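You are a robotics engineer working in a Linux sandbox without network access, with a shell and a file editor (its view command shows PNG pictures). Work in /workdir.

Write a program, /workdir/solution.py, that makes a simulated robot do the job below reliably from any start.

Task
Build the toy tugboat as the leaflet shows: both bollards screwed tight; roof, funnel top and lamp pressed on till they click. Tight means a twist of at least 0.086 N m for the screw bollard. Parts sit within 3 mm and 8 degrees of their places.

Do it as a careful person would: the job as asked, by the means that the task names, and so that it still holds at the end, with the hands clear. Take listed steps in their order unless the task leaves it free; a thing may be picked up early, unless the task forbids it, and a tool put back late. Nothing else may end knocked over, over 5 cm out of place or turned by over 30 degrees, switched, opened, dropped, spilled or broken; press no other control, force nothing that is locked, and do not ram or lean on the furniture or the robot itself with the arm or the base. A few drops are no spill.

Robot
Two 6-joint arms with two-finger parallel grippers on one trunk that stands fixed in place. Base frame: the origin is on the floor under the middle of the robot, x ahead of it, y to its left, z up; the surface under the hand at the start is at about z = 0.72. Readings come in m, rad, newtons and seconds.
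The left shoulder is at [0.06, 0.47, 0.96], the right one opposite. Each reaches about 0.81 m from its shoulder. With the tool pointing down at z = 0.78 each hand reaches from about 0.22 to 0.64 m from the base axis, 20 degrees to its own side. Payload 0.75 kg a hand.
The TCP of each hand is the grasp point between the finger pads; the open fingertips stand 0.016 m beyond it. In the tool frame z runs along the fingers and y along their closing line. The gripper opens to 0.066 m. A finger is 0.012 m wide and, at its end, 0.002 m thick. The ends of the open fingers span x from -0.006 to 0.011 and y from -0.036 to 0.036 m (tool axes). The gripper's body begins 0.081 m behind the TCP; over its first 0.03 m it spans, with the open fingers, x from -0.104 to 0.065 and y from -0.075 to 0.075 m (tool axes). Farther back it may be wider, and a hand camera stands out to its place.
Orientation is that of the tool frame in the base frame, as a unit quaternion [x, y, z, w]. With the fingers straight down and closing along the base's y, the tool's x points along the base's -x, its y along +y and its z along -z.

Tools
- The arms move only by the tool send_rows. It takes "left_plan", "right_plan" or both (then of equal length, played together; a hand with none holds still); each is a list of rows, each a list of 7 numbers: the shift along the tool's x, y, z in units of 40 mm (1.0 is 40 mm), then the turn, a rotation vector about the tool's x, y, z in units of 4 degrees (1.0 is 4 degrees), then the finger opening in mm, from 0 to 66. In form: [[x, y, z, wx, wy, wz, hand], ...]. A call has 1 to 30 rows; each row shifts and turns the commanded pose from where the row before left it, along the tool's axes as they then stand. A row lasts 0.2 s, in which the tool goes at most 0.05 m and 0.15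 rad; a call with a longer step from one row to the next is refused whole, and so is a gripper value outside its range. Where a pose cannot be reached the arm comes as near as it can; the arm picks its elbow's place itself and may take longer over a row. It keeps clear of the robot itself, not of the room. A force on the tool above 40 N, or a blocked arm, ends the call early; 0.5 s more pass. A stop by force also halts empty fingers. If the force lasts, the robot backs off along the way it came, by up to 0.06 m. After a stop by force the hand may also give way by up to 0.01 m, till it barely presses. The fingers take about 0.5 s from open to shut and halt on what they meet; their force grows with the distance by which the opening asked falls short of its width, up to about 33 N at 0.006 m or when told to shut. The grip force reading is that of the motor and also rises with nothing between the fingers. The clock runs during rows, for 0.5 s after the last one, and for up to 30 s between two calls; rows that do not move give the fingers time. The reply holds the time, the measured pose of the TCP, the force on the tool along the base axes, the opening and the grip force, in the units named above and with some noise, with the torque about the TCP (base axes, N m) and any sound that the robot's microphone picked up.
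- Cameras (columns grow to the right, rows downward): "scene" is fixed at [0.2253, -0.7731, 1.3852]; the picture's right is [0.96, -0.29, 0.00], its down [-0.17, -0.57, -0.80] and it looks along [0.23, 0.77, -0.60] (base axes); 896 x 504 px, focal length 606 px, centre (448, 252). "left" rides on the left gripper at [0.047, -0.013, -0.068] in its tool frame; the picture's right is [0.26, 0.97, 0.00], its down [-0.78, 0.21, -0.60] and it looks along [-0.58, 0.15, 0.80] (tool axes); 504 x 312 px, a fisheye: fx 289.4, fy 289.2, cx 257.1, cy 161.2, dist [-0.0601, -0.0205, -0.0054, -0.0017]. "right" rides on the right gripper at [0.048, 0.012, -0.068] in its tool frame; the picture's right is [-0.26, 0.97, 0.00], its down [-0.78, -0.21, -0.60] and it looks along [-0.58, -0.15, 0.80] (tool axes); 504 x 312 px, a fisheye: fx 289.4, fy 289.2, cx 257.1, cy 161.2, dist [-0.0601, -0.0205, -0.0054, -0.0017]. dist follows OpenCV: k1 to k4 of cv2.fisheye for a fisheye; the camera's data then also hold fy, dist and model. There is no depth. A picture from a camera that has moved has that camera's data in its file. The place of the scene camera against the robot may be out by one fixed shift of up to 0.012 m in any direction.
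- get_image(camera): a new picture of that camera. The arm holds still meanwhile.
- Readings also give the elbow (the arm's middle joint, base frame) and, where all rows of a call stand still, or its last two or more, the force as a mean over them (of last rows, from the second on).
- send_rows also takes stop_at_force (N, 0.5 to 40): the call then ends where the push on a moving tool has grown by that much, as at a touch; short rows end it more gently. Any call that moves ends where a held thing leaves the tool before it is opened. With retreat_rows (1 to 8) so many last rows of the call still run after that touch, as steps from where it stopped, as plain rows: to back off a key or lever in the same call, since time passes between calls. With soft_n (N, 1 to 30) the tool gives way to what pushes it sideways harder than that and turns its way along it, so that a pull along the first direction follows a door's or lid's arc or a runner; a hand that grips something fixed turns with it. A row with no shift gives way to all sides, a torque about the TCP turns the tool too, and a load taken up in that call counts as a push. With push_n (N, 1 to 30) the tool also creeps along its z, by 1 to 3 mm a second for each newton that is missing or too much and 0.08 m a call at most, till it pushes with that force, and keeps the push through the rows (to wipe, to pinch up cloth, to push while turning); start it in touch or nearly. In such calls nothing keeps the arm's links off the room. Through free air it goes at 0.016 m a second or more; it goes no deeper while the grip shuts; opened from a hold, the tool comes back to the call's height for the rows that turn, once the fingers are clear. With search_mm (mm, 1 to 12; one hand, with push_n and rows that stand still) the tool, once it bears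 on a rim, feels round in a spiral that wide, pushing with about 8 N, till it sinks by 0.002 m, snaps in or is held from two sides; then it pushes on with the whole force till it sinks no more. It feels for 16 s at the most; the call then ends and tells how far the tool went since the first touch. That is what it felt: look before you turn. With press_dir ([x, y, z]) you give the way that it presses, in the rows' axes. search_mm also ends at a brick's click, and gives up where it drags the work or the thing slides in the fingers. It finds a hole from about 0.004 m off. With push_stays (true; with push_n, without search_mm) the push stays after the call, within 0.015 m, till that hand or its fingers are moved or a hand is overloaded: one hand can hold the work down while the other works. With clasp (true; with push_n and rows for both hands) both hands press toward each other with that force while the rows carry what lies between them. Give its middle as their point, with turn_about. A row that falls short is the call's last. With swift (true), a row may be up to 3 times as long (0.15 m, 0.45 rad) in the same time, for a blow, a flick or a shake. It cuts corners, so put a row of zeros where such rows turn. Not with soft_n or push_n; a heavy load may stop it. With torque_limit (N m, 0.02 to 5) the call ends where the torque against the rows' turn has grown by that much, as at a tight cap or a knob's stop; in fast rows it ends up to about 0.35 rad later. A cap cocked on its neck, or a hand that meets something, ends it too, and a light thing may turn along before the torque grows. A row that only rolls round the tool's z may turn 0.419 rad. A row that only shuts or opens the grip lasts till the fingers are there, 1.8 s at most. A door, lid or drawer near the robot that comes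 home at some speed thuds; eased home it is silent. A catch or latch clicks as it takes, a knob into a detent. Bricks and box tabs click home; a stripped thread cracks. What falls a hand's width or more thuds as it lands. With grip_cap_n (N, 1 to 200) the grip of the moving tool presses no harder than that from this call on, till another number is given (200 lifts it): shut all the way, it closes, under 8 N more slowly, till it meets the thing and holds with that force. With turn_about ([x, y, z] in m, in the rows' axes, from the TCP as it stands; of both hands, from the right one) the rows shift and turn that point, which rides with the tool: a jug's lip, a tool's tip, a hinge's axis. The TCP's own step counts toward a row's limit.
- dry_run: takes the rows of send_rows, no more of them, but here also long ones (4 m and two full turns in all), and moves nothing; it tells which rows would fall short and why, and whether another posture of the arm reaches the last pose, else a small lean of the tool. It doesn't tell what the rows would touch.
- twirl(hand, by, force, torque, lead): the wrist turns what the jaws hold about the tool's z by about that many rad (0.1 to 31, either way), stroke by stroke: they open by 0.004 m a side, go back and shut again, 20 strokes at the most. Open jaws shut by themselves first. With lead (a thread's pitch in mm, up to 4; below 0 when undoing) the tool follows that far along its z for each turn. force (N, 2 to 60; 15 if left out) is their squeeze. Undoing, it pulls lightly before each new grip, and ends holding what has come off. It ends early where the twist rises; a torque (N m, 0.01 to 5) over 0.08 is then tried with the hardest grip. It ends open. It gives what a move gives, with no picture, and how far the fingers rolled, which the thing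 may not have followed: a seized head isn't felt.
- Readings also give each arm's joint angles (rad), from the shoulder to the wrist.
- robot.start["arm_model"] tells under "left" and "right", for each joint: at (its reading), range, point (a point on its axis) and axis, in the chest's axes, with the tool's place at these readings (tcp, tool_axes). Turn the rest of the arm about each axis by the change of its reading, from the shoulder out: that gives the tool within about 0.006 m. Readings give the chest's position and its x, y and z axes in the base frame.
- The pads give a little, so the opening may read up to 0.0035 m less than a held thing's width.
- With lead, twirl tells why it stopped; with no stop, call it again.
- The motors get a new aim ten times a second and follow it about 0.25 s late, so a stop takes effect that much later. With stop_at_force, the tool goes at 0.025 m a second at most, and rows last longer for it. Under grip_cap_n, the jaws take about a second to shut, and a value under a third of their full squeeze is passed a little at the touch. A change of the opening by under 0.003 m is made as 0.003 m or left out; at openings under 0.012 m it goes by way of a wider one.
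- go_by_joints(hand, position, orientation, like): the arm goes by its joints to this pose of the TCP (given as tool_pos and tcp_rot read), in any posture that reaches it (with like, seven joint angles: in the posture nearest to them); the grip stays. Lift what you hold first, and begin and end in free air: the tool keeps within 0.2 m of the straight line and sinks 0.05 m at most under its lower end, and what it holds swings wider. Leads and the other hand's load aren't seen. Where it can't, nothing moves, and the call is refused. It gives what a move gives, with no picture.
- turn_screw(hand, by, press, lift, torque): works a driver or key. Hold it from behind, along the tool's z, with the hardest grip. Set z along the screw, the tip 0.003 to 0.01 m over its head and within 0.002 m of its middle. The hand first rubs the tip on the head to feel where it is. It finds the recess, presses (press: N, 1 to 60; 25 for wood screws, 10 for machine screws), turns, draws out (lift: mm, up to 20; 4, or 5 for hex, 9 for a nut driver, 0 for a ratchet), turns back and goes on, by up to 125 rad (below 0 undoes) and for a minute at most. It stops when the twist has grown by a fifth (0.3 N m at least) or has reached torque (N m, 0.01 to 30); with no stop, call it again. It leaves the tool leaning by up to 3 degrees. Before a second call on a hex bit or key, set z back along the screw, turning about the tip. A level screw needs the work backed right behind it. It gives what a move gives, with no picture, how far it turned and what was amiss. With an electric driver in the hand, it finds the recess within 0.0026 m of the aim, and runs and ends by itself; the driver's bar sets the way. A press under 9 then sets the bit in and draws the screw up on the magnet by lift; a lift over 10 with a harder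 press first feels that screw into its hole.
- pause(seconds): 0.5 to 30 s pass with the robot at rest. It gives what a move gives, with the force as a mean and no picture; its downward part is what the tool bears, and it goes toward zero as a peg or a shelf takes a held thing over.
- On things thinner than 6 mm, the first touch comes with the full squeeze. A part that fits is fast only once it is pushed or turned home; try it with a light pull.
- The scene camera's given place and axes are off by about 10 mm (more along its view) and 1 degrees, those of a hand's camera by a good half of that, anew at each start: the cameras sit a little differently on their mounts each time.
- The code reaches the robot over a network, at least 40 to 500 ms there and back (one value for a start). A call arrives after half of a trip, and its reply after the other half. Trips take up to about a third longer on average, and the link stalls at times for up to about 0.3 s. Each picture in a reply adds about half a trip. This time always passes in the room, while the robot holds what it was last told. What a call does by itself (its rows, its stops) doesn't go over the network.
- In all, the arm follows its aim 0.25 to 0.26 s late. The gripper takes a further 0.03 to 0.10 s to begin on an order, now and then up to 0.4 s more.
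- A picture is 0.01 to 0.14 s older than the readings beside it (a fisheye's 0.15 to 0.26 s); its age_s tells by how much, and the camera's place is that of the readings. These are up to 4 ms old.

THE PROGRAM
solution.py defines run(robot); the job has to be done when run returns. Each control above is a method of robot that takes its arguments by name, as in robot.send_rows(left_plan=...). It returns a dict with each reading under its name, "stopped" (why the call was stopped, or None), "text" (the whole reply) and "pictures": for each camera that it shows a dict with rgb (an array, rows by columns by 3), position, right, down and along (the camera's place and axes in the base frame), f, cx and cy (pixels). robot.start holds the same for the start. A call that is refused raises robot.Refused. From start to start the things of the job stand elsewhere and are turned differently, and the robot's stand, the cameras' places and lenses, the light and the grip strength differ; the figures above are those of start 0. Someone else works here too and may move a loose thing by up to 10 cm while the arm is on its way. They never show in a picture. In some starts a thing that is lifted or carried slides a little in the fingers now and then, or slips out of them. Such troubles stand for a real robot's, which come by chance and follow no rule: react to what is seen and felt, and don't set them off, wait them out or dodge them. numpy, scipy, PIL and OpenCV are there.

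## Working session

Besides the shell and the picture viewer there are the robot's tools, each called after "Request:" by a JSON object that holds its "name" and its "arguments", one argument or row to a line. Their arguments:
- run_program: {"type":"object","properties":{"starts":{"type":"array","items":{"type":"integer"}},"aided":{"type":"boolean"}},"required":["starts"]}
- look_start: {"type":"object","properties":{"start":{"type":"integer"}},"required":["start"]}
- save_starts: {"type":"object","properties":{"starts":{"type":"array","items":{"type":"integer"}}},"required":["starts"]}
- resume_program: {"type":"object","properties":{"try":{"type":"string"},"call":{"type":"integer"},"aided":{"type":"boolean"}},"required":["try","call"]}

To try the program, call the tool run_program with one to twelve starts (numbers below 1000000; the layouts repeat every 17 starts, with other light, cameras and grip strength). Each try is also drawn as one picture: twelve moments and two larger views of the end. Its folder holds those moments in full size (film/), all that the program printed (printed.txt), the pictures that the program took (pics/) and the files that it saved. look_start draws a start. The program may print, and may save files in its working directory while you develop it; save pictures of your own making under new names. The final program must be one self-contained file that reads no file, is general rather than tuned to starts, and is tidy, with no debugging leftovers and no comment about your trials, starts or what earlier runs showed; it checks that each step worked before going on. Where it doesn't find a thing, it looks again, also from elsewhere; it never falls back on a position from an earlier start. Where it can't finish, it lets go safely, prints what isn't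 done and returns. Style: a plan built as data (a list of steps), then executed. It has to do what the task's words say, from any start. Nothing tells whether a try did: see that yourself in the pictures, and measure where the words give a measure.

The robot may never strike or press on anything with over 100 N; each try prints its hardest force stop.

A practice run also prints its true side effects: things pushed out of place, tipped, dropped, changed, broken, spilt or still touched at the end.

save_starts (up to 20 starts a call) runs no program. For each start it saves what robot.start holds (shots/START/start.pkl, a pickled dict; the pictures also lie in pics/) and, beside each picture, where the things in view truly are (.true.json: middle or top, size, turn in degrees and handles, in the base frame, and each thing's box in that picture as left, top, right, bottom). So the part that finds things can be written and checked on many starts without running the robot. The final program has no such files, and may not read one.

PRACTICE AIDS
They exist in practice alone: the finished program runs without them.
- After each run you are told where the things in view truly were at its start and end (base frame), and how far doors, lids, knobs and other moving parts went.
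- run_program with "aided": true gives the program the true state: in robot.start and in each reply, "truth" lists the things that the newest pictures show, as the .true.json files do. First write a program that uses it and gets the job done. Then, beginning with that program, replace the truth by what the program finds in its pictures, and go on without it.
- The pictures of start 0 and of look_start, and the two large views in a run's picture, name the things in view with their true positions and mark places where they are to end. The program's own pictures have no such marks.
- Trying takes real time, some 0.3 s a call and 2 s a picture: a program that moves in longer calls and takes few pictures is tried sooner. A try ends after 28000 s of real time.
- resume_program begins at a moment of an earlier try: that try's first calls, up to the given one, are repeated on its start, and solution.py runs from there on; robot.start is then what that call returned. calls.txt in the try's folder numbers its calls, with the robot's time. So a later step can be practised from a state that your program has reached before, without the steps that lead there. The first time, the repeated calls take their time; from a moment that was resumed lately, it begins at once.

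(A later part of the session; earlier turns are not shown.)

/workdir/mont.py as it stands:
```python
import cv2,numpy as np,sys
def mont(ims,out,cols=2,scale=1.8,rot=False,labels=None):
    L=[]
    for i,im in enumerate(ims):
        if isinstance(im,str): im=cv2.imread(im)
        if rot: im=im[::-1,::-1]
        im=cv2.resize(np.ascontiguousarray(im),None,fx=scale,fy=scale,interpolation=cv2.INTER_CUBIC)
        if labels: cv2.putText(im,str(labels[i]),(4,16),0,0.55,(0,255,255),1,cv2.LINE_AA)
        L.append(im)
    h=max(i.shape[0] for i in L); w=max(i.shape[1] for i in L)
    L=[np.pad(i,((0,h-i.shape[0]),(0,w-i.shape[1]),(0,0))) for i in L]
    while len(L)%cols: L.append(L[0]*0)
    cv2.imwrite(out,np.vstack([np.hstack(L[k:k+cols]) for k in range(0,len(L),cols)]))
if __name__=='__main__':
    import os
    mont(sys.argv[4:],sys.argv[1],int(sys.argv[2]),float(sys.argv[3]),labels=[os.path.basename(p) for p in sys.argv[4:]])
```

Request:
{"name": "run_program", "arguments": {
  "starts": [130,131,132,133,134,135,136,137,138,139]
}}

```text
start 130: the program ran to its end; ended at 1831 s after 1069 calls; force stops 0; side effects: none; picture: runs/051_start130/film.png
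truly, at the start (base frame, m): ballast weight middle [0.367, 0.206, 0.738], turned -95.0 degrees; ballast weight middle [0.578, 0.1, 0.738], turned 26.0 degrees; toy tug deck middle [0.355, -0.115, 0.737], turned -89.0 degrees; toy tug cabin middle [0.589, -0.344, 0.771], turned -143.0 degrees; wheelhouse middle [0.616, -0.15, 0.746], turned 96.0 degrees; red funnel ring middle [0.405, -0.305, 0.735], turned -86.0 degrees; white funnel ring middle [0.381, -0.377, 0.735], turned 148.0 degrees; red funnel ring middle [0.485, -0.323, 0.735], turned 24.0 degrees; toy mast middle [0.325, -0.342, 0.761], turned -83.0 degrees; pennant middle [0.455, -0.438, 0.737], turned -170.0 degrees; life ring middle [0.317, 0.19, 0.733], turned 34.0 degrees; toy barrel middle [0.448, 0.075, 0.742], turned -6.0 degrees; life ring middle [0.501, 0.128, 0.733], turned 56.0 degrees; toy barrel middle [0.358, 0.057, 0.742], turned -173.0 degrees; paddle wheel middle [0.575, 0.165, 0.751], turned -89.0 degrees; screw bollard middle [0.41, 0.195, 0.738], turned -93.0 degrees
truly, at the end (base frame, m): toy tug deck middle [0.51, -0.125, 0.781], turned -90.0 degrees; toy tug cabin middle [0.51, -0.125, 0.821], turned -90.0 degrees; wheelhouse middle [0.509, -0.152, 0.832], turned -90.0 degrees; red funnel ring middle [0.509, -0.099, 0.849], turned 45.0 degrees; white funnel ring middle [0.509, -0.1, 0.835], turned -80.0 degrees; red funnel ring middle [0.509, -0.1, 0.821], turned 87.0 degrees; toy mast middle [0.508, -0.152, 0.89], turned -133.0 degrees; pennant middle [0.508, -0.14, 0.892], turned -88.0 degrees; life ring middle [0.475, -0.05, 0.783], turned 109.0 degrees; toy barrel middle [0.481, -0.196, 0.792], turned -52.0 degrees; life ring middle [0.545, -0.05, 0.783], turned -14.0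 degrees; toy barrel middle [0.539, -0.196, 0.792], turned 157.0 degrees; paddle wheel middle [0.511, 0.039, 0.764], turned -90.0 degrees; screw bollard middle [0.51, -0.231, 0.788], turned -156.0 degrees; screw bollard middle [0.51, -0.017, 0.788], turned -61.0 degrees; wheelhouse roof middle [0.509, -0.152, 0.858], turned 90.0 degrees
The tugboat is built.

start 131: the program ran to its end; ended at 2407 s after 1117 calls; force stops 0; side effects: none; picture: runs/051_start131/film.png
truly, at the start (base frame, m): ballast weight middle [0.583, 0.328, 0.738], turned 35.0 degrees; ballast weight middle [0.597, 0.194, 0.738], turned 165.0 degrees; toy tug deck middle [0.405, -0.015, 0.737], turned -89.0 degrees; toy tug cabin middle [0.66, -0.298, 0.771], turned 9.0 degrees; wheelhouse middle [0.377, -0.192, 0.746], turned 6.0 degrees; red funnel ring middle [0.437, -0.22, 0.735], turned -82.0 degrees; white funnel ring middle [0.455, -0.329, 0.735], turned -89.0 degrees; red funnel ring middle [0.455, -0.267, 0.735], turned -95.0 degrees; toy mast middle [0.375, -0.242, 0.761], turned -83.0 degrees; pennant middle [0.378, -0.288, 0.737], turned 0.0 degrees; life ring middle [0.393, 0.318, 0.733], turned -174.0 degrees; toy barrel middle [0.55, 0.18, 0.742], turned 100.0 degrees; life ring middle [0.35, 0.262, 0.733], turned -70.0 degrees; toy barrel middle [0.474, 0.167, 0.742], turned 50.0 degrees; paddle wheel middle [0.41, 0.174, 0.751], turned -176.0 degrees; screw bollard middle [0.512, 0.3, 0.738], turned -44.0 degrees
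truly, at the end (base frame, m): toy tug deck middle [0.558, -0.029, 0.781], turned -91.0 degrees; toy tug cabin middle [0.558, -0.03, 0.821], turned -91.0 degrees; wheelhouse middle [0.377, -0.192, 0.746], turned 6.0 degrees; red funnel ring middle [0.558, -0.003, 0.849], turned -144.0 degrees; white funnel ring middle [0.558, -0.004, 0.835], turned -125.0 degrees; red funnel ring middle [0.558, -0.004, 0.821], turned -138.0 degrees; toy mast middle [0.375, -0.242, 0.761], turned -83.0 degrees; pennant middle [0.378, -0.288, 0.737], turned 0.0 degrees; life ring middle [0.595, 0.046, 0.783], turned 106.0 degrees; toy barrel middle [0.529, -0.1, 0.792], turned 143.0 degrees; life ring middle [0.525, 0.047, 0.783], turned -163.0 degrees; toy barrel middle [0.586, -0.1, 0.792], turned -5.0 degrees; paddle wheel middle [0.41, 0.174, 0.751], turned -176.0 degrees; screw bollard middle [0.558, -0.134, 0.788], turned -137.0 degrees; screw bollard middle [0.561, 0.08, 0.788], turned 62.0 degrees; wheelhouse roof middle [0.537, -0.244, 0.739], turned -46.0 degrees
fore ballast weight: the ballast weight is not where it was
funnel top: there is no way to grip the funnel top
funnel top: there is no way to grip the funnel top
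funnel top: there is no way to grip the funnel top
funnel top: there is no way to grip the funnel top
funnel top: there is no way to grip the funnel top
funnel top: there is no way to grip the funnel top
funnel top: there is no way to grip the funnel top
Giving up: funnel top keeps going wrong.
Not done: funnel top, wheelhouse, roof, mast, pennant, lamp, paddle wheel.

start 132: the program ran to its end; ended at 1939 s after 996 calls; force stops 0; side effects: none; picture: runs/051_start132/film.png
truly, at the start (base frame, m): ballast weight middle [0.489, 0.375, 0.738], turned -11.0 degrees; ballast weight middle [0.472, 0.231, 0.738], turned 66.0 degrees; toy tug deck middle [0.305, 0.035, 0.737], turned -89.0 degrees; toy tug cabin middle [0.552, -0.291, 0.771], turned 138.0 degrees; wheelhouse middle [0.418, -0.18, 0.746], turned -27.0 degrees; red funnel ring middle [0.233, -0.224, 0.735], turned 18.0 degrees; white funnel ring middle [0.313, -0.298, 0.735], turned 10.0 degrees; red funnel ring middle [0.565, 0.004, 0.735], turned 50.0 degrees; toy mast middle [0.275, -0.192, 0.761], turned -83.0 degrees; pennant middle [0.262, -0.288, 0.737], turned -119.0 degrees; life ring middle [0.369, 0.355, 0.733], turned -171.0 degrees; toy barrel middle [0.316, 0.22, 0.742], turned -58.0 degrees; life ring middle [0.261, 0.293, 0.733], turned 92.0 degrees; toy barrel middle [0.365, 0.231, 0.742], turned -18.0 degrees; paddle wheel middle [0.525, 0.315, 0.751], turned -89.0 degrees; screw bollard middle [0.421, 0.37, 0.738], turned 111.0 degrees
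truly, at the end (base frame, m): toy tug deck middle [0.461, 0.022, 0.781], turned -90.0 degrees; toy tug cabin middle [0.461, 0.022, 0.821], turned -90.0 degrees; wheelhouse middle [0.461, -0.004, 0.832], turned 90.0 degrees; red funnel ring middle [0.461, 0.049, 0.821], turned -112.0 degrees; white funnel ring middle [0.461, 0.049, 0.835], turned -42.0 degrees; red funnel ring middle [0.461, 0.049, 0.849], turned -78.0 degrees; toy mast middle [0.462, -0.004, 0.89], turned -169.0 degrees; pennant middle [0.462, 0.008, 0.892], turned -90.0 degrees; life ring middle [0.496, 0.098, 0.783], turned -128.0 degrees; toy barrel middle [0.432, -0.049, 0.792], turned -169.0 degrees; life ring middle [0.426, 0.099, 0.783], turned 91.0 degrees; toy barrel middle [0.489, -0.049, 0.792], turned 58.0 degrees; paddle wheel middle [0.462, 0.187, 0.764], turned -90.0 degrees; screw bollard middle [0.459, -0.082, 0.788], turned -13.0 degrees; screw bollard middle [0.461, 0.132, 0.788], turned -111.0 degrees; wheelhouse roof middle [0.461, -0.004, 0.858], turned -90.0 degrees
lower red funnel ring: the red funnel ring is not where it was
The tugboat is built.

start 133: the program ran to its end; ended at 2404 s after 1325 calls; force stops 0; side effects: none; picture: runs/051_start133/film.png
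truly, at the start (base frame, m): ballast weight middle [0.555, 0.26, 0.738], turned -155.0 degrees; ballast weight middle [0.615, 0.146, 0.738], turned -102.0 degrees; toy tug deck middle [0.405, -0.065, 0.737], turned -89.0 degrees; toy tug cabin middle [0.625, -0.33, 0.771], turned -88.0 degrees; wheelhouse middle [0.535, -0.27, 0.746], turned -88.0 degrees; red funnel ring middle [0.455, -0.255, 0.735], turned -86.0 degrees; white funnel ring middle [0.455, -0.379, 0.735], turned -89.0 degrees; red funnel ring middle [0.431, -0.317, 0.735], turned 100.0 degrees; toy mast middle [0.375, -0.292, 0.761], turned -83.0 degrees; pennant middle [0.367, -0.333, 0.737], turned 84.0 degrees; life ring middle [0.38, 0.245, 0.733], turned -91.0 degrees; toy barrel middle [0.44, 0.125, 0.742], turned 111.0 degrees; life ring middle [0.363, 0.182, 0.733], turned 92.0 degrees; toy barrel middle [0.565, 0.164, 0.742], turned 17.0 degrees; paddle wheel middle [0.625, 0.215, 0.751], turned -89.0 degrees; screw bollard middle [0.437, 0.259, 0.738], turned 39.0 degrees
truly, at the end (base frame, m): toy tug deck middle [0.561, -0.078, 0.781], turned -90.0 degrees; toy tug cabin middle [0.561, -0.079, 0.821], turned -89.0 degrees; wheelhouse middle [0.562, -0.106, 0.832], turned -89.0 degrees; red funnel ring middle [0.561, -0.053, 0.821], turned 0.0 degrees; white funnel ring middle [0.561, -0.053, 0.835], turned 19.0 degrees; red funnel ring middle [0.561, -0.053, 0.849], turned 46.0 degrees; toy mast middle [0.562, -0.106, 0.89], turned 31.0 degrees; pennant middle [0.563, -0.094, 0.892], turned -93.0 degrees; life ring middle [0.525, -0.003, 0.783], turned 179.0 degrees; toy barrel middle [0.59, -0.149, 0.792], turned 121.0 degrees; life ring middle [0.595, -0.002, 0.783], turned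 29.0 degrees; toy barrel middle [0.533, -0.149, 0.792], turned -30.0 degrees; paddle wheel middle [0.559, 0.088, 0.764], turned -89.0 degrees; screw bollard middle [0.561, -0.182, 0.788], turned -28.0 degrees; screw bollard middle [0.559, 0.032, 0.788], turned 173.0 degrees; wheelhouse roof middle [0.562, -0.106, 0.858], turned -89.0 degrees
The tugboat is built.

start 134: the program ran to its end; ended at 1939 s after 940 calls; force stops 0; side effects: none; picture: runs/051_start134/film.png
truly, at the start (base frame, m): ballast weight middle [0.55, 0.322, 0.738], turned -166.0 degrees; ballast weight middle [0.407, 0.245, 0.738], turned 120.0 degrees; toy tug deck middle [0.305, -0.015, 0.737], turned -89.0 degrees; toy tug cabin middle [0.494, -0.349, 0.771], turned -120.0 degrees; wheelhouse middle [0.447, -0.205, 0.746], turned 61.0 degrees; red funnel ring middle [0.256, -0.322, 0.735], turned -162.0 degrees; white funnel ring middle [0.367, -0.347, 0.735], turned -133.0 degrees; red funnel ring middle [0.549, 0.001, 0.735], turned 110.0 degrees; toy mast middle [0.275, -0.242, 0.761], turned -83.0 degrees; pennant middle [0.361, -0.279, 0.737], turned -66.0 degrees; life ring middle [0.319, 0.316, 0.733], turned 165.0 degrees; toy barrel middle [0.427, 0.197, 0.742], turned 118.0 degrees; life ring middle [0.262, 0.216, 0.733], turned 175.0 degrees; toy barrel middle [0.378, 0.196, 0.742], turned 76.0 degrees; paddle wheel middle [0.525, 0.265, 0.751], turned -89.0 degrees; screw bollard middle [0.385, 0.313, 0.738], turned -92.0 degrees
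truly, at the end (base frame, m): toy tug deck middle [0.46, -0.027, 0.781], turned -91.0 degrees; toy tug cabin middle [0.46, -0.027, 0.821], turned -91.0 degrees; wheelhouse middle [0.46, -0.054, 0.832], turned 89.0 degrees; red funnel ring middle [0.46, -0.001, 0.849], turned -5.0 degrees; white funnel ring middle [0.46, -0.002, 0.835], turned 149.0 degrees; red funnel ring middle [0.461, -0.002, 0.821], turned 59.0 degrees; toy mast middle [0.46, -0.053, 0.89], turned 168.0 degrees; pennant middle [0.461, -0.041, 0.892], turned -91.0 degrees; life ring middle [0.427, 0.05, 0.783], turned -161.0 degrees; toy barrel middle [0.488, -0.098, 0.792], turned 35.0 degrees; life ring middle [0.497, 0.048, 0.783], turned 50.0 degrees; toy barrel middle [0.43, -0.098, 0.792], turned -17.0 degrees; paddle wheel middle [0.461, 0.137, 0.764], turned -91.0 degrees; screw bollard middle [0.461, 0.081, 0.788], turned -116.0 degrees; screw bollard middle [0.459, -0.133, 0.788], turned 143.0 degrees; wheelhouse roof middle [0.46, -0.054, 0.858], turned 89.0 degrees
The tugboat is built.

start 135: the program ran to its end; ended at 2139 s after 931 calls; force stops 0; side effects: none; picture: runs/051_start135/film.png
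truly, at the start (base frame, m): ballast weight middle [0.61, 0.374, 0.738], turned -38.0 degrees; ballast weight middle [0.455, 0.238, 0.738], turned -154.0 degrees; toy tug deck middle [0.355, 0.035, 0.737], turned -89.0 degrees; toy tug cabin middle [0.575, -0.23, 0.771], turned -88.0 degrees; wheelhouse middle [0.485, -0.17, 0.746], turned -88.0 degrees; red funnel ring middle [0.609, -0.025, 0.735], turned 11.0 degrees; white funnel ring middle [0.394, -0.168, 0.735], turned 168.0 degrees; red funnel ring middle [0.405, -0.217, 0.735], turned -95.0 degrees; toy mast middle [0.325, -0.192, 0.761], turned -83.0 degrees; pennant middle [0.328, -0.238, 0.737], turned 0.0 degrees; life ring middle [0.33, 0.345, 0.733], turned -91.0 degrees; toy barrel middle [0.449, 0.319, 0.742], turned -101.0 degrees; life ring middle [0.33, 0.277, 0.733], turned -83.0 degrees; toy barrel middle [0.408, 0.306, 0.742], turned -166.0 degrees; paddle wheel middle [0.582, 0.265, 0.751], turned 27.0 degrees; screw bollard middle [0.52, 0.378, 0.738], turned -60.0 degrees
truly, at the end (base frame, m): toy tug deck middle [0.51, 0.021, 0.781], turned -91.0 degrees; toy tug cabin middle [0.511, 0.022, 0.821], turned -91.0 degrees; wheelhouse middle [0.511, -0.005, 0.832], turned -91.0 degrees; red funnel ring middle [0.511, 0.048, 0.849], turned -56.0 degrees; white funnel ring middle [0.511, 0.047, 0.835], turned -103.0 degrees; red funnel ring middle [0.511, 0.047, 0.821], turned -152.0 degrees; toy mast middle [0.511, -0.005, 0.89], turned 8.0 degrees; pennant middle [0.513, 0.008, 0.892], turned -94.0 degrees; life ring middle [0.476, 0.097, 0.783], turned -166.0 degrees; toy barrel middle [0.538, -0.05, 0.792], turned -56.0 degrees; life ring middle [0.546, 0.096, 0.783], turned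 35.0 degrees; toy barrel middle [0.481, -0.049, 0.792], turned -105.0 degrees; paddle wheel middle [0.512, 0.187, 0.764], turned -91.0 degrees; screw bollard middle [0.51, 0.131, 0.788], turned -103.0 degrees; screw bollard middle [0.508, -0.083, 0.788], turned 37.0 degrees; wheelhouse roof middle [0.511, -0.005, 0.857], turned -91.0 degrees
The tugboat is built.

start 136: the program ran to its end; ended at 1924 s after 1130 calls; force stops 0; side effects: none; picture: runs/051_start136/film.png
truly, at the start (base frame, m): ballast weight middle [0.657, 0.278, 0.738], turned -46.0 degrees; ballast weight middle [0.437, 0.101, 0.738], turned 76.0 degrees; toy tug deck middle [0.405, -0.065, 0.737], turned -89.0 degrees; toy tug cabin middle [0.643, -0.291, 0.771], turned 94.0 degrees; wheelhouse middle [0.535, -0.27, 0.746], turned -88.0 degrees; red funnel ring middle [0.399, -0.253, 0.735], turned 101.0 degrees; white funnel ring middle [0.462, -0.255, 0.735], turned 86.0 degrees; red funnel ring middle [0.614, -0.373, 0.735], turned -7.0 degrees; toy mast middle [0.375, -0.292, 0.761], turned -83.0 degrees; pennant middle [0.365, -0.332, 0.737], turned 140.0 degrees; life ring middle [0.408, 0.252, 0.733], turned -85.0 degrees; toy barrel middle [0.519, 0.124, 0.742], turned -102.0 degrees; life ring middle [0.47, 0.157, 0.733], turned 39.0 degrees; toy barrel middle [0.37, 0.118, 0.742], turned -95.0 degrees; paddle wheel middle [0.61, 0.18, 0.751], turned -76.0 degrees; screw bollard middle [0.475, 0.266, 0.738], turned 16.0 degrees
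truly, at the end (base frame, m): toy tug deck middle [0.559, -0.076, 0.781], turned -90.0 degrees; toy tug cabin middle [0.56, -0.076, 0.821], turned -90.0 degrees; wheelhouse middle [0.56, -0.103, 0.832], turned -90.0 degrees; red funnel ring middle [0.56, -0.051, 0.849], turned -147.0 degrees; white funnel ring middle [0.559, -0.051, 0.835], turned 161.0 degrees; red funnel ring middle [0.559, -0.051, 0.821], turned -18.0 degrees; toy mast middle [0.561, -0.103, 0.89], turned 22.0 degrees; pennant middle [0.561, -0.091, 0.892], turned -91.0 degrees; life ring middle [0.525, -0.001, 0.783], turned -30.0 degrees; toy barrel middle [0.531, -0.147, 0.792], turned -142.0 degrees; life ring middle [0.594, 0.0, 0.783], turned 93.0 degrees; toy barrel middle [0.588, -0.147, 0.792], turned -121.0 degrees; paddle wheel middle [0.558, 0.088, 0.764], turned -89.0 degrees; screw bollard middle [0.559, -0.182, 0.788], turned -64.0 degrees; screw bollard middle [0.558, 0.032, 0.788], turned 46.0 degrees; wheelhouse roof middle [0.56, -0.103, 0.858], turned -90.0 degrees
The tugboat is built.

start 137: the program ran to its end; ended at 1768 s after 941 calls; force stops 0; side effects: none; picture: runs/051_start137/film.png
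truly, at the start (base frame, m): ballast weight middle [0.569, 0.376, 0.738], turned 92.0 degrees; ballast weight middle [0.345, 0.267, 0.738], turned 82.0 degrees; toy tug deck middle [0.355, 0.035, 0.737], turned -89.0 degrees; toy tug cabin middle [0.582, -0.277, 0.771], turned 68.0 degrees; wheelhouse middle [0.485, -0.17, 0.746], turned -88.0 degrees; red funnel ring middle [0.389, -0.212, 0.735], turned -137.0 degrees; white funnel ring middle [0.287, -0.132, 0.735], turned -12.0 degrees; red funnel ring middle [0.374, -0.286, 0.735], turned 46.0 degrees; toy mast middle [0.325, -0.192, 0.761], turned -83.0 degrees; pennant middle [0.594, -0.143, 0.737], turned -27.0 degrees; life ring middle [0.356, 0.377, 0.733], turned -117.0 degrees; toy barrel middle [0.523, 0.228, 0.742], turned -24.0 degrees; life ring middle [0.411, 0.339, 0.733], turned -21.0 degrees; toy barrel middle [0.3, 0.311, 0.742], turned -54.0 degrees; paddle wheel middle [0.487, 0.299, 0.751], turned -34.0 degrees; screw bollard middle [0.285, 0.38, 0.738], turned -15.0 degrees
truly, at the end (base frame, m): toy tug deck middle [0.51, 0.023, 0.781], turned -90.0 degrees; toy tug cabin middle [0.51, 0.023, 0.821], turned -90.0 degrees; wheelhouse middle [0.51, -0.004, 0.832], turned -90.0 degrees; red funnel ring middle [0.51, 0.049, 0.821], turned 150.0 degrees; white funnel ring middle [0.51, 0.049, 0.835], turned 34.0 degrees; red funnel ring middle [0.51, 0.049, 0.849], turned -10.0 degrees; toy mast middle [0.51, -0.004, 0.89], turned -168.0 degrees; pennant middle [0.51, 0.008, 0.892], turned -90.0 degrees; life ring middle [0.475, 0.098, 0.783], turned -133.0 degrees; toy barrel middle [0.481, -0.049, 0.792], turned 78.0 degrees; life ring middle [0.545, 0.098, 0.783], turned 58.0 degrees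; toy barrel middle [0.538, -0.049, 0.792], turned 39.0 degrees; paddle wheel middle [0.51, 0.188, 0.764], turned -90.0 degrees; screw bollard middle [0.509, -0.082, 0.788], turned 110.0 degrees; screw bollard middle [0.509, 0.132, 0.788], turned -180.0 degrees; wheelhouse roof middle [0.51, -0.004, 0.857], turned 90.0 degrees
The tugboat is built.

start 138: the program ran to its end; ended at 1622 s after 892 calls; force stops 0; side effects: none; picture: runs/051_start138/film.png
truly, at the start (base frame, m): ballast weight middle [0.56, 0.228, 0.738], turned -50.0 degrees; ballast weight middle [0.505, 0.298, 0.738], turned 143.0 degrees; toy tug deck middle [0.305, 0.085, 0.737], turned -89.0 degrees; toy tug cabin middle [0.534, -0.188, 0.771], turned -126.0 degrees; wheelhouse middle [0.564, -0.022, 0.746], turned -97.0 degrees; red funnel ring middle [0.464, -0.098, 0.735], turned 79.0 degrees; white funnel ring middle [0.377, -0.206, 0.735], turned -84.0 degrees; red funnel ring middle [0.297, -0.239, 0.735], turned -114.0 degrees; toy mast middle [0.275, -0.142, 0.761], turned -83.0 degrees; pennant middle [0.232, -0.257, 0.737], turned 94.0 degrees; life ring middle [0.512, 0.426, 0.733], turned 161.0 degrees; toy barrel middle [0.427, 0.288, 0.742], turned -32.0 degrees; life ring middle [0.261, 0.328, 0.733], turned -161.0 degrees; toy barrel middle [0.443, 0.333, 0.742], turned 110.0 degrees; paddle wheel middle [0.342, 0.297, 0.751], turned 179.0 degrees; screw bollard middle [0.335, 0.426, 0.738], turned 132.0 degrees
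truly, at the end (base frame, m): toy tug deck middle [0.46, 0.071, 0.781], turned -90.0 degrees; toy tug cabin middle [0.46, 0.071, 0.821], turned -90.0 degrees; wheelhouse middle [0.46, 0.044, 0.832], turned -90.0 degrees; red funnel ring middle [0.46, 0.097, 0.821], turned 35.0 degrees; white funnel ring middle [0.46, 0.097, 0.835], turned 21.0 degrees; red funnel ring middle [0.461, 0.097, 0.849], turned -169.0 degrees; toy mast middle [0.46, 0.044, 0.89], turned -4.0 degrees; pennant middle [0.46, 0.056, 0.892], turned -91.0 degrees; life ring middle [0.496, 0.147, 0.783], turned 127.0 degrees; toy barrel middle [0.432, 0.0, 0.792], turned 12.0 degrees; life ring middle [0.426, 0.147, 0.783], turned -147.0 degrees; toy barrel middle [0.49, 0.0, 0.792], turned 10.0 degrees; paddle wheel middle [0.461, 0.236, 0.764], turned -90.0 degrees; screw bollard middle [0.46, 0.181, 0.788], turned 96.0 degrees; screw bollard middle [0.46, -0.033, 0.788], turned -48.0 degrees; wheelhouse roof middle [0.46, 0.044, 0.857], turned -90.0 degrees
starboard life ring: the life ring is not where it was
The tugboat is built.

start 139: the program ran to its end; ended at 2100 s after 965 calls; force stops 0; side effects: none; picture: runs/051_start139/film.png
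truly, at the start (base frame, m): ballast weight middle [0.297, 0.378, 0.738], turned -10.0 degrees; ballast weight middle [0.453, 0.274, 0.738], turned -101.0 degrees; toy tug deck middle [0.355, 0.035, 0.737], turned -89.0 degrees; toy tug cabin middle [0.575, -0.23, 0.771], turned -88.0 degrees; wheelhouse middle [0.395, -0.146, 0.746], turned -171.0 degrees; red funnel ring middle [0.281, -0.19, 0.735], turned -113.0 degrees; white funnel ring middle [0.28, -0.287, 0.735], turned 59.0 degrees; red funnel ring middle [0.608, -0.084, 0.735], turned -30.0 degrees; toy mast middle [0.325, -0.192, 0.761], turned -83.0 degrees; pennant middle [0.453, -0.161, 0.737], turned 50.0 degrees; life ring middle [0.353, 0.37, 0.733], turned -30.0 degrees; toy barrel middle [0.555, 0.247, 0.742], turned 93.0 degrees; life ring middle [0.399, 0.264, 0.733], turned 136.0 degrees; toy barrel middle [0.332, 0.286, 0.742], turned 87.0 degrees; paddle wheel middle [0.534, 0.327, 0.751], turned 25.0 degrees; screw bollard middle [0.607, 0.196, 0.738], turned -49.0 degrees
truly, at the end (base frame, m): toy tug deck middle [0.509, 0.022, 0.781], turned -90.0 degrees; toy tug cabin middle [0.51, 0.021, 0.821], turned -90.0 degrees; wheelhouse middle [0.509, -0.006, 0.832], turned -90.0 degrees; red funnel ring middle [0.509, 0.047, 0.821], turned -110.0 degrees; white funnel ring middle [0.509, 0.047, 0.835], turned -29.0 degrees; red funnel ring middle [0.509, 0.047, 0.849], turned -50.0 degrees; toy mast middle [0.509, -0.006, 0.89], turned -12.0 degrees; pennant middle [0.51, 0.006, 0.892], turned -92.0 degrees; life ring middle [0.475, 0.098, 0.783], turned -110.0 degrees; toy barrel middle [0.48, -0.049, 0.792], turned 38.0 degrees; life ring middle [0.545, 0.097, 0.783], turned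 -150.0 degrees; toy barrel middle [0.538, -0.05, 0.792], turned 150.0 degrees; paddle wheel middle [0.51, 0.188, 0.764], turned -90.0 degrees; screw bollard middle [0.51, -0.083, 0.788], turned -23.0 degrees; screw bollard middle [0.509, 0.131, 0.788], turned -18.0 degrees; wheelhouse roof middle [0.509, -0.006, 0.858], turned -91.0 degrees
deck: the left arm was stopped: stopped in row 5 (left hand): the held thing left the tool; the commanded pose is now the measured one
The tugboat is built.
```

```bash
cd /workdir; ls runs/051_start131/pics/*.png | wc -l; ls runs/051_start131/pics/*.png | sort -t/ -k4 -n | xargs -n1 basename | sort -n | tail -130 | tr '\n' ' '; cat dev/recon.py
```

```text
178
233_right.png 236_right.png 240_right.png 256_right.png 259_right.png 262_right.png 266_right.png 280_right.png 284_right.png 287_right.png 292_right.png 307_right.png 311_right.png 314_right.png 318_right.png 333_right.png 336_right.png 339_right.png 345_left.png 350_left.png 354_left.png 356_left.png 368_left.png 371_left.png 378_left.png 381_left.png 384_left.png 387_left.png 392_left.png 397_left.png 399_left.png 407_left.png 412_right.png 418_right.png 422_right.png 424_right.png 435_right.png 439_right.png 445_right.png 449_right.png 451_right.png 467_right.png 472_left.png 477_left.png 481_left.png 483_left.png 496_left.png 499_left.png 641_left.png 645_left.png 652_left.png 657_left.png 659_left.png 666_left.png 671_right.png 677_right.png 681_right.png 683_right.png 693_right.png 696_right.png 814_right.png 820_left.png 825_left.png 829_left.png 831_left.png 838_left.png 843_right.png 849_right.png 853_right.png 855_right.png 866_right.png 872_left.png 877_left.png 881_left.png 883_left.png 892_left.png 896_left.png 902_left.png 906_left.png 908_left.png 923_left.png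 928_left.png 934_left.png 938_left.png 940_left.png 953_left.png 957_left.png 963_right.png 969_right.png 973_right.png 975_right.png 982_right.png 986_right.png 992_right.png 997_right.png 999_right.png 1011_right.png 1015_right.png 1020_right.png 1024_right.png 1026_right.png 1047_right.png 1050_right.png 1056_right.png 1060_right.png 1062_right.png 1080_right.png 1083_right.png 1088_right.png 1092_right.png 1094_right.png 1110_right.png 1116_right.png 1119_right.png 1122_right.png 1126_right.png 1129_right.png 1132_right.png 1137_right.png 1140_right.png 1143_right.png 1147_right.png 1150_right.png 1153_right.png 1157_right.png 1160_right.png 1163_right.png 1168_right.png 1171_right.png 1174_right.png """rebuild a state for an unaided try: python3 recon.py RUN picture firstundone"""
from emu import *
run,pic,first=sys.argv[1],int(sys.argv[2]),sys.argv[3]
nums=sorted(int(os.path.basename(f).split('_')[0]) for f in glob.glob(f'/workdir/runs/{run}/pics/*.png') if not os.path.basename(f).startswith('000_'))
calls=[int(l.split()[0]) for l in open(f'/workdir/runs/{run}/calls.txt') if 'get_image' in l]; print(len(nums),len(calls),'call',calls[nums.index(pic)])
job=emulate(run,'/tmp/recon'); B=job.bench; B.check=lambda d:None; B.seek=lambda everywhere=False:None
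if first=='none': B.search=lambda *a,**k:[]
job.survey()
for s in STEPS:
    if s.name==first: break
    if B.loose(s.kind): p=B.loose(s.kind)[0]
    else: p=Part(s.kind,np.eye(4)); B.add(p)
    p.pose,p.fitted=job.seat(s),True; job.fitted[s.name]=p
print([(p.kind.name,(p.middle/MM).round()) for p in B.parts if not p.fitted],[k.name for k in B.missing])
H.robot.n=calls[nums.index(pic)]; save(job,'x'); os.system(f'mv /tmp/recon/state{H.robot.n:04d}.pkl /workdir/dev/recon_{run}.pkl')
```

View /workdir/runs/051_start131/film.png

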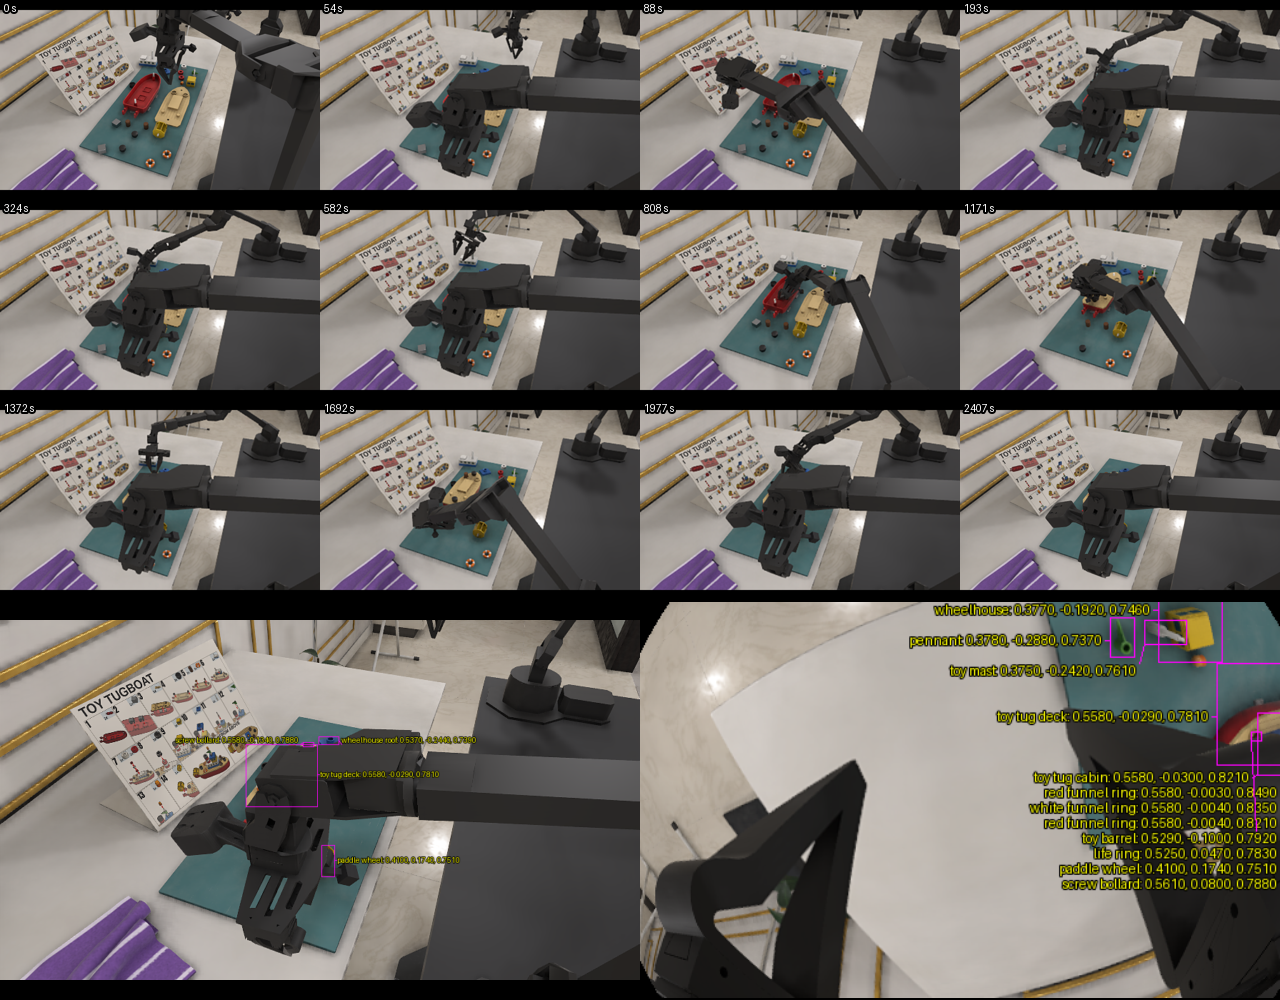

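```bash
cd /workdir/runs/051_start131/pics; ls *.png | sort -n | head -52 | tr '\n' ' '; cd /workdir; P=runs/051_start131/pics; python3 mont.py v/a.png 4 1 $(ls $P/*.png | xargs -n1 basename | sort -n | awk -F_ '$1>80 && $1<=339' | awk 'NR%2==1' | head -20 | sed "s|^|$P/|"); python3 mont.py v/b.png 3 1.3 $P/1116_right.png $P/1119_right.png $P/1122_right.png $P/1168_right.png $P/1171_right.png $P/1174_right.png
```

```text
000_left.png 000_right.png 000_scene.png 006_right.png 010_right.png 013_right.png 017_right.png 021_right.png 025_right.png 028_right.png 032_right.png 036_right.png 039_right.png 043_right.png 047_right.png 053_left.png 058_left.png 061_left.png 065_left.png 069_left.png 073_left.png 076_left.png 081_left.png 084_left.png 088_left.png 092_left.png 095_left.png 099_left.png 102_left.png 106_left.png 112_right.png 128_right.png 132_right.png 135_right.png 139_right.png 152_right.png 156_right.png 159_right.png 163_right.png 177_right.png 180_right.png 184_right.png 188_right.png 204_right.png 207_right.png 210_right.png 214_right.png 230_right.png 233_right.png 236_right.png 240_right.png 256_right.png 
```

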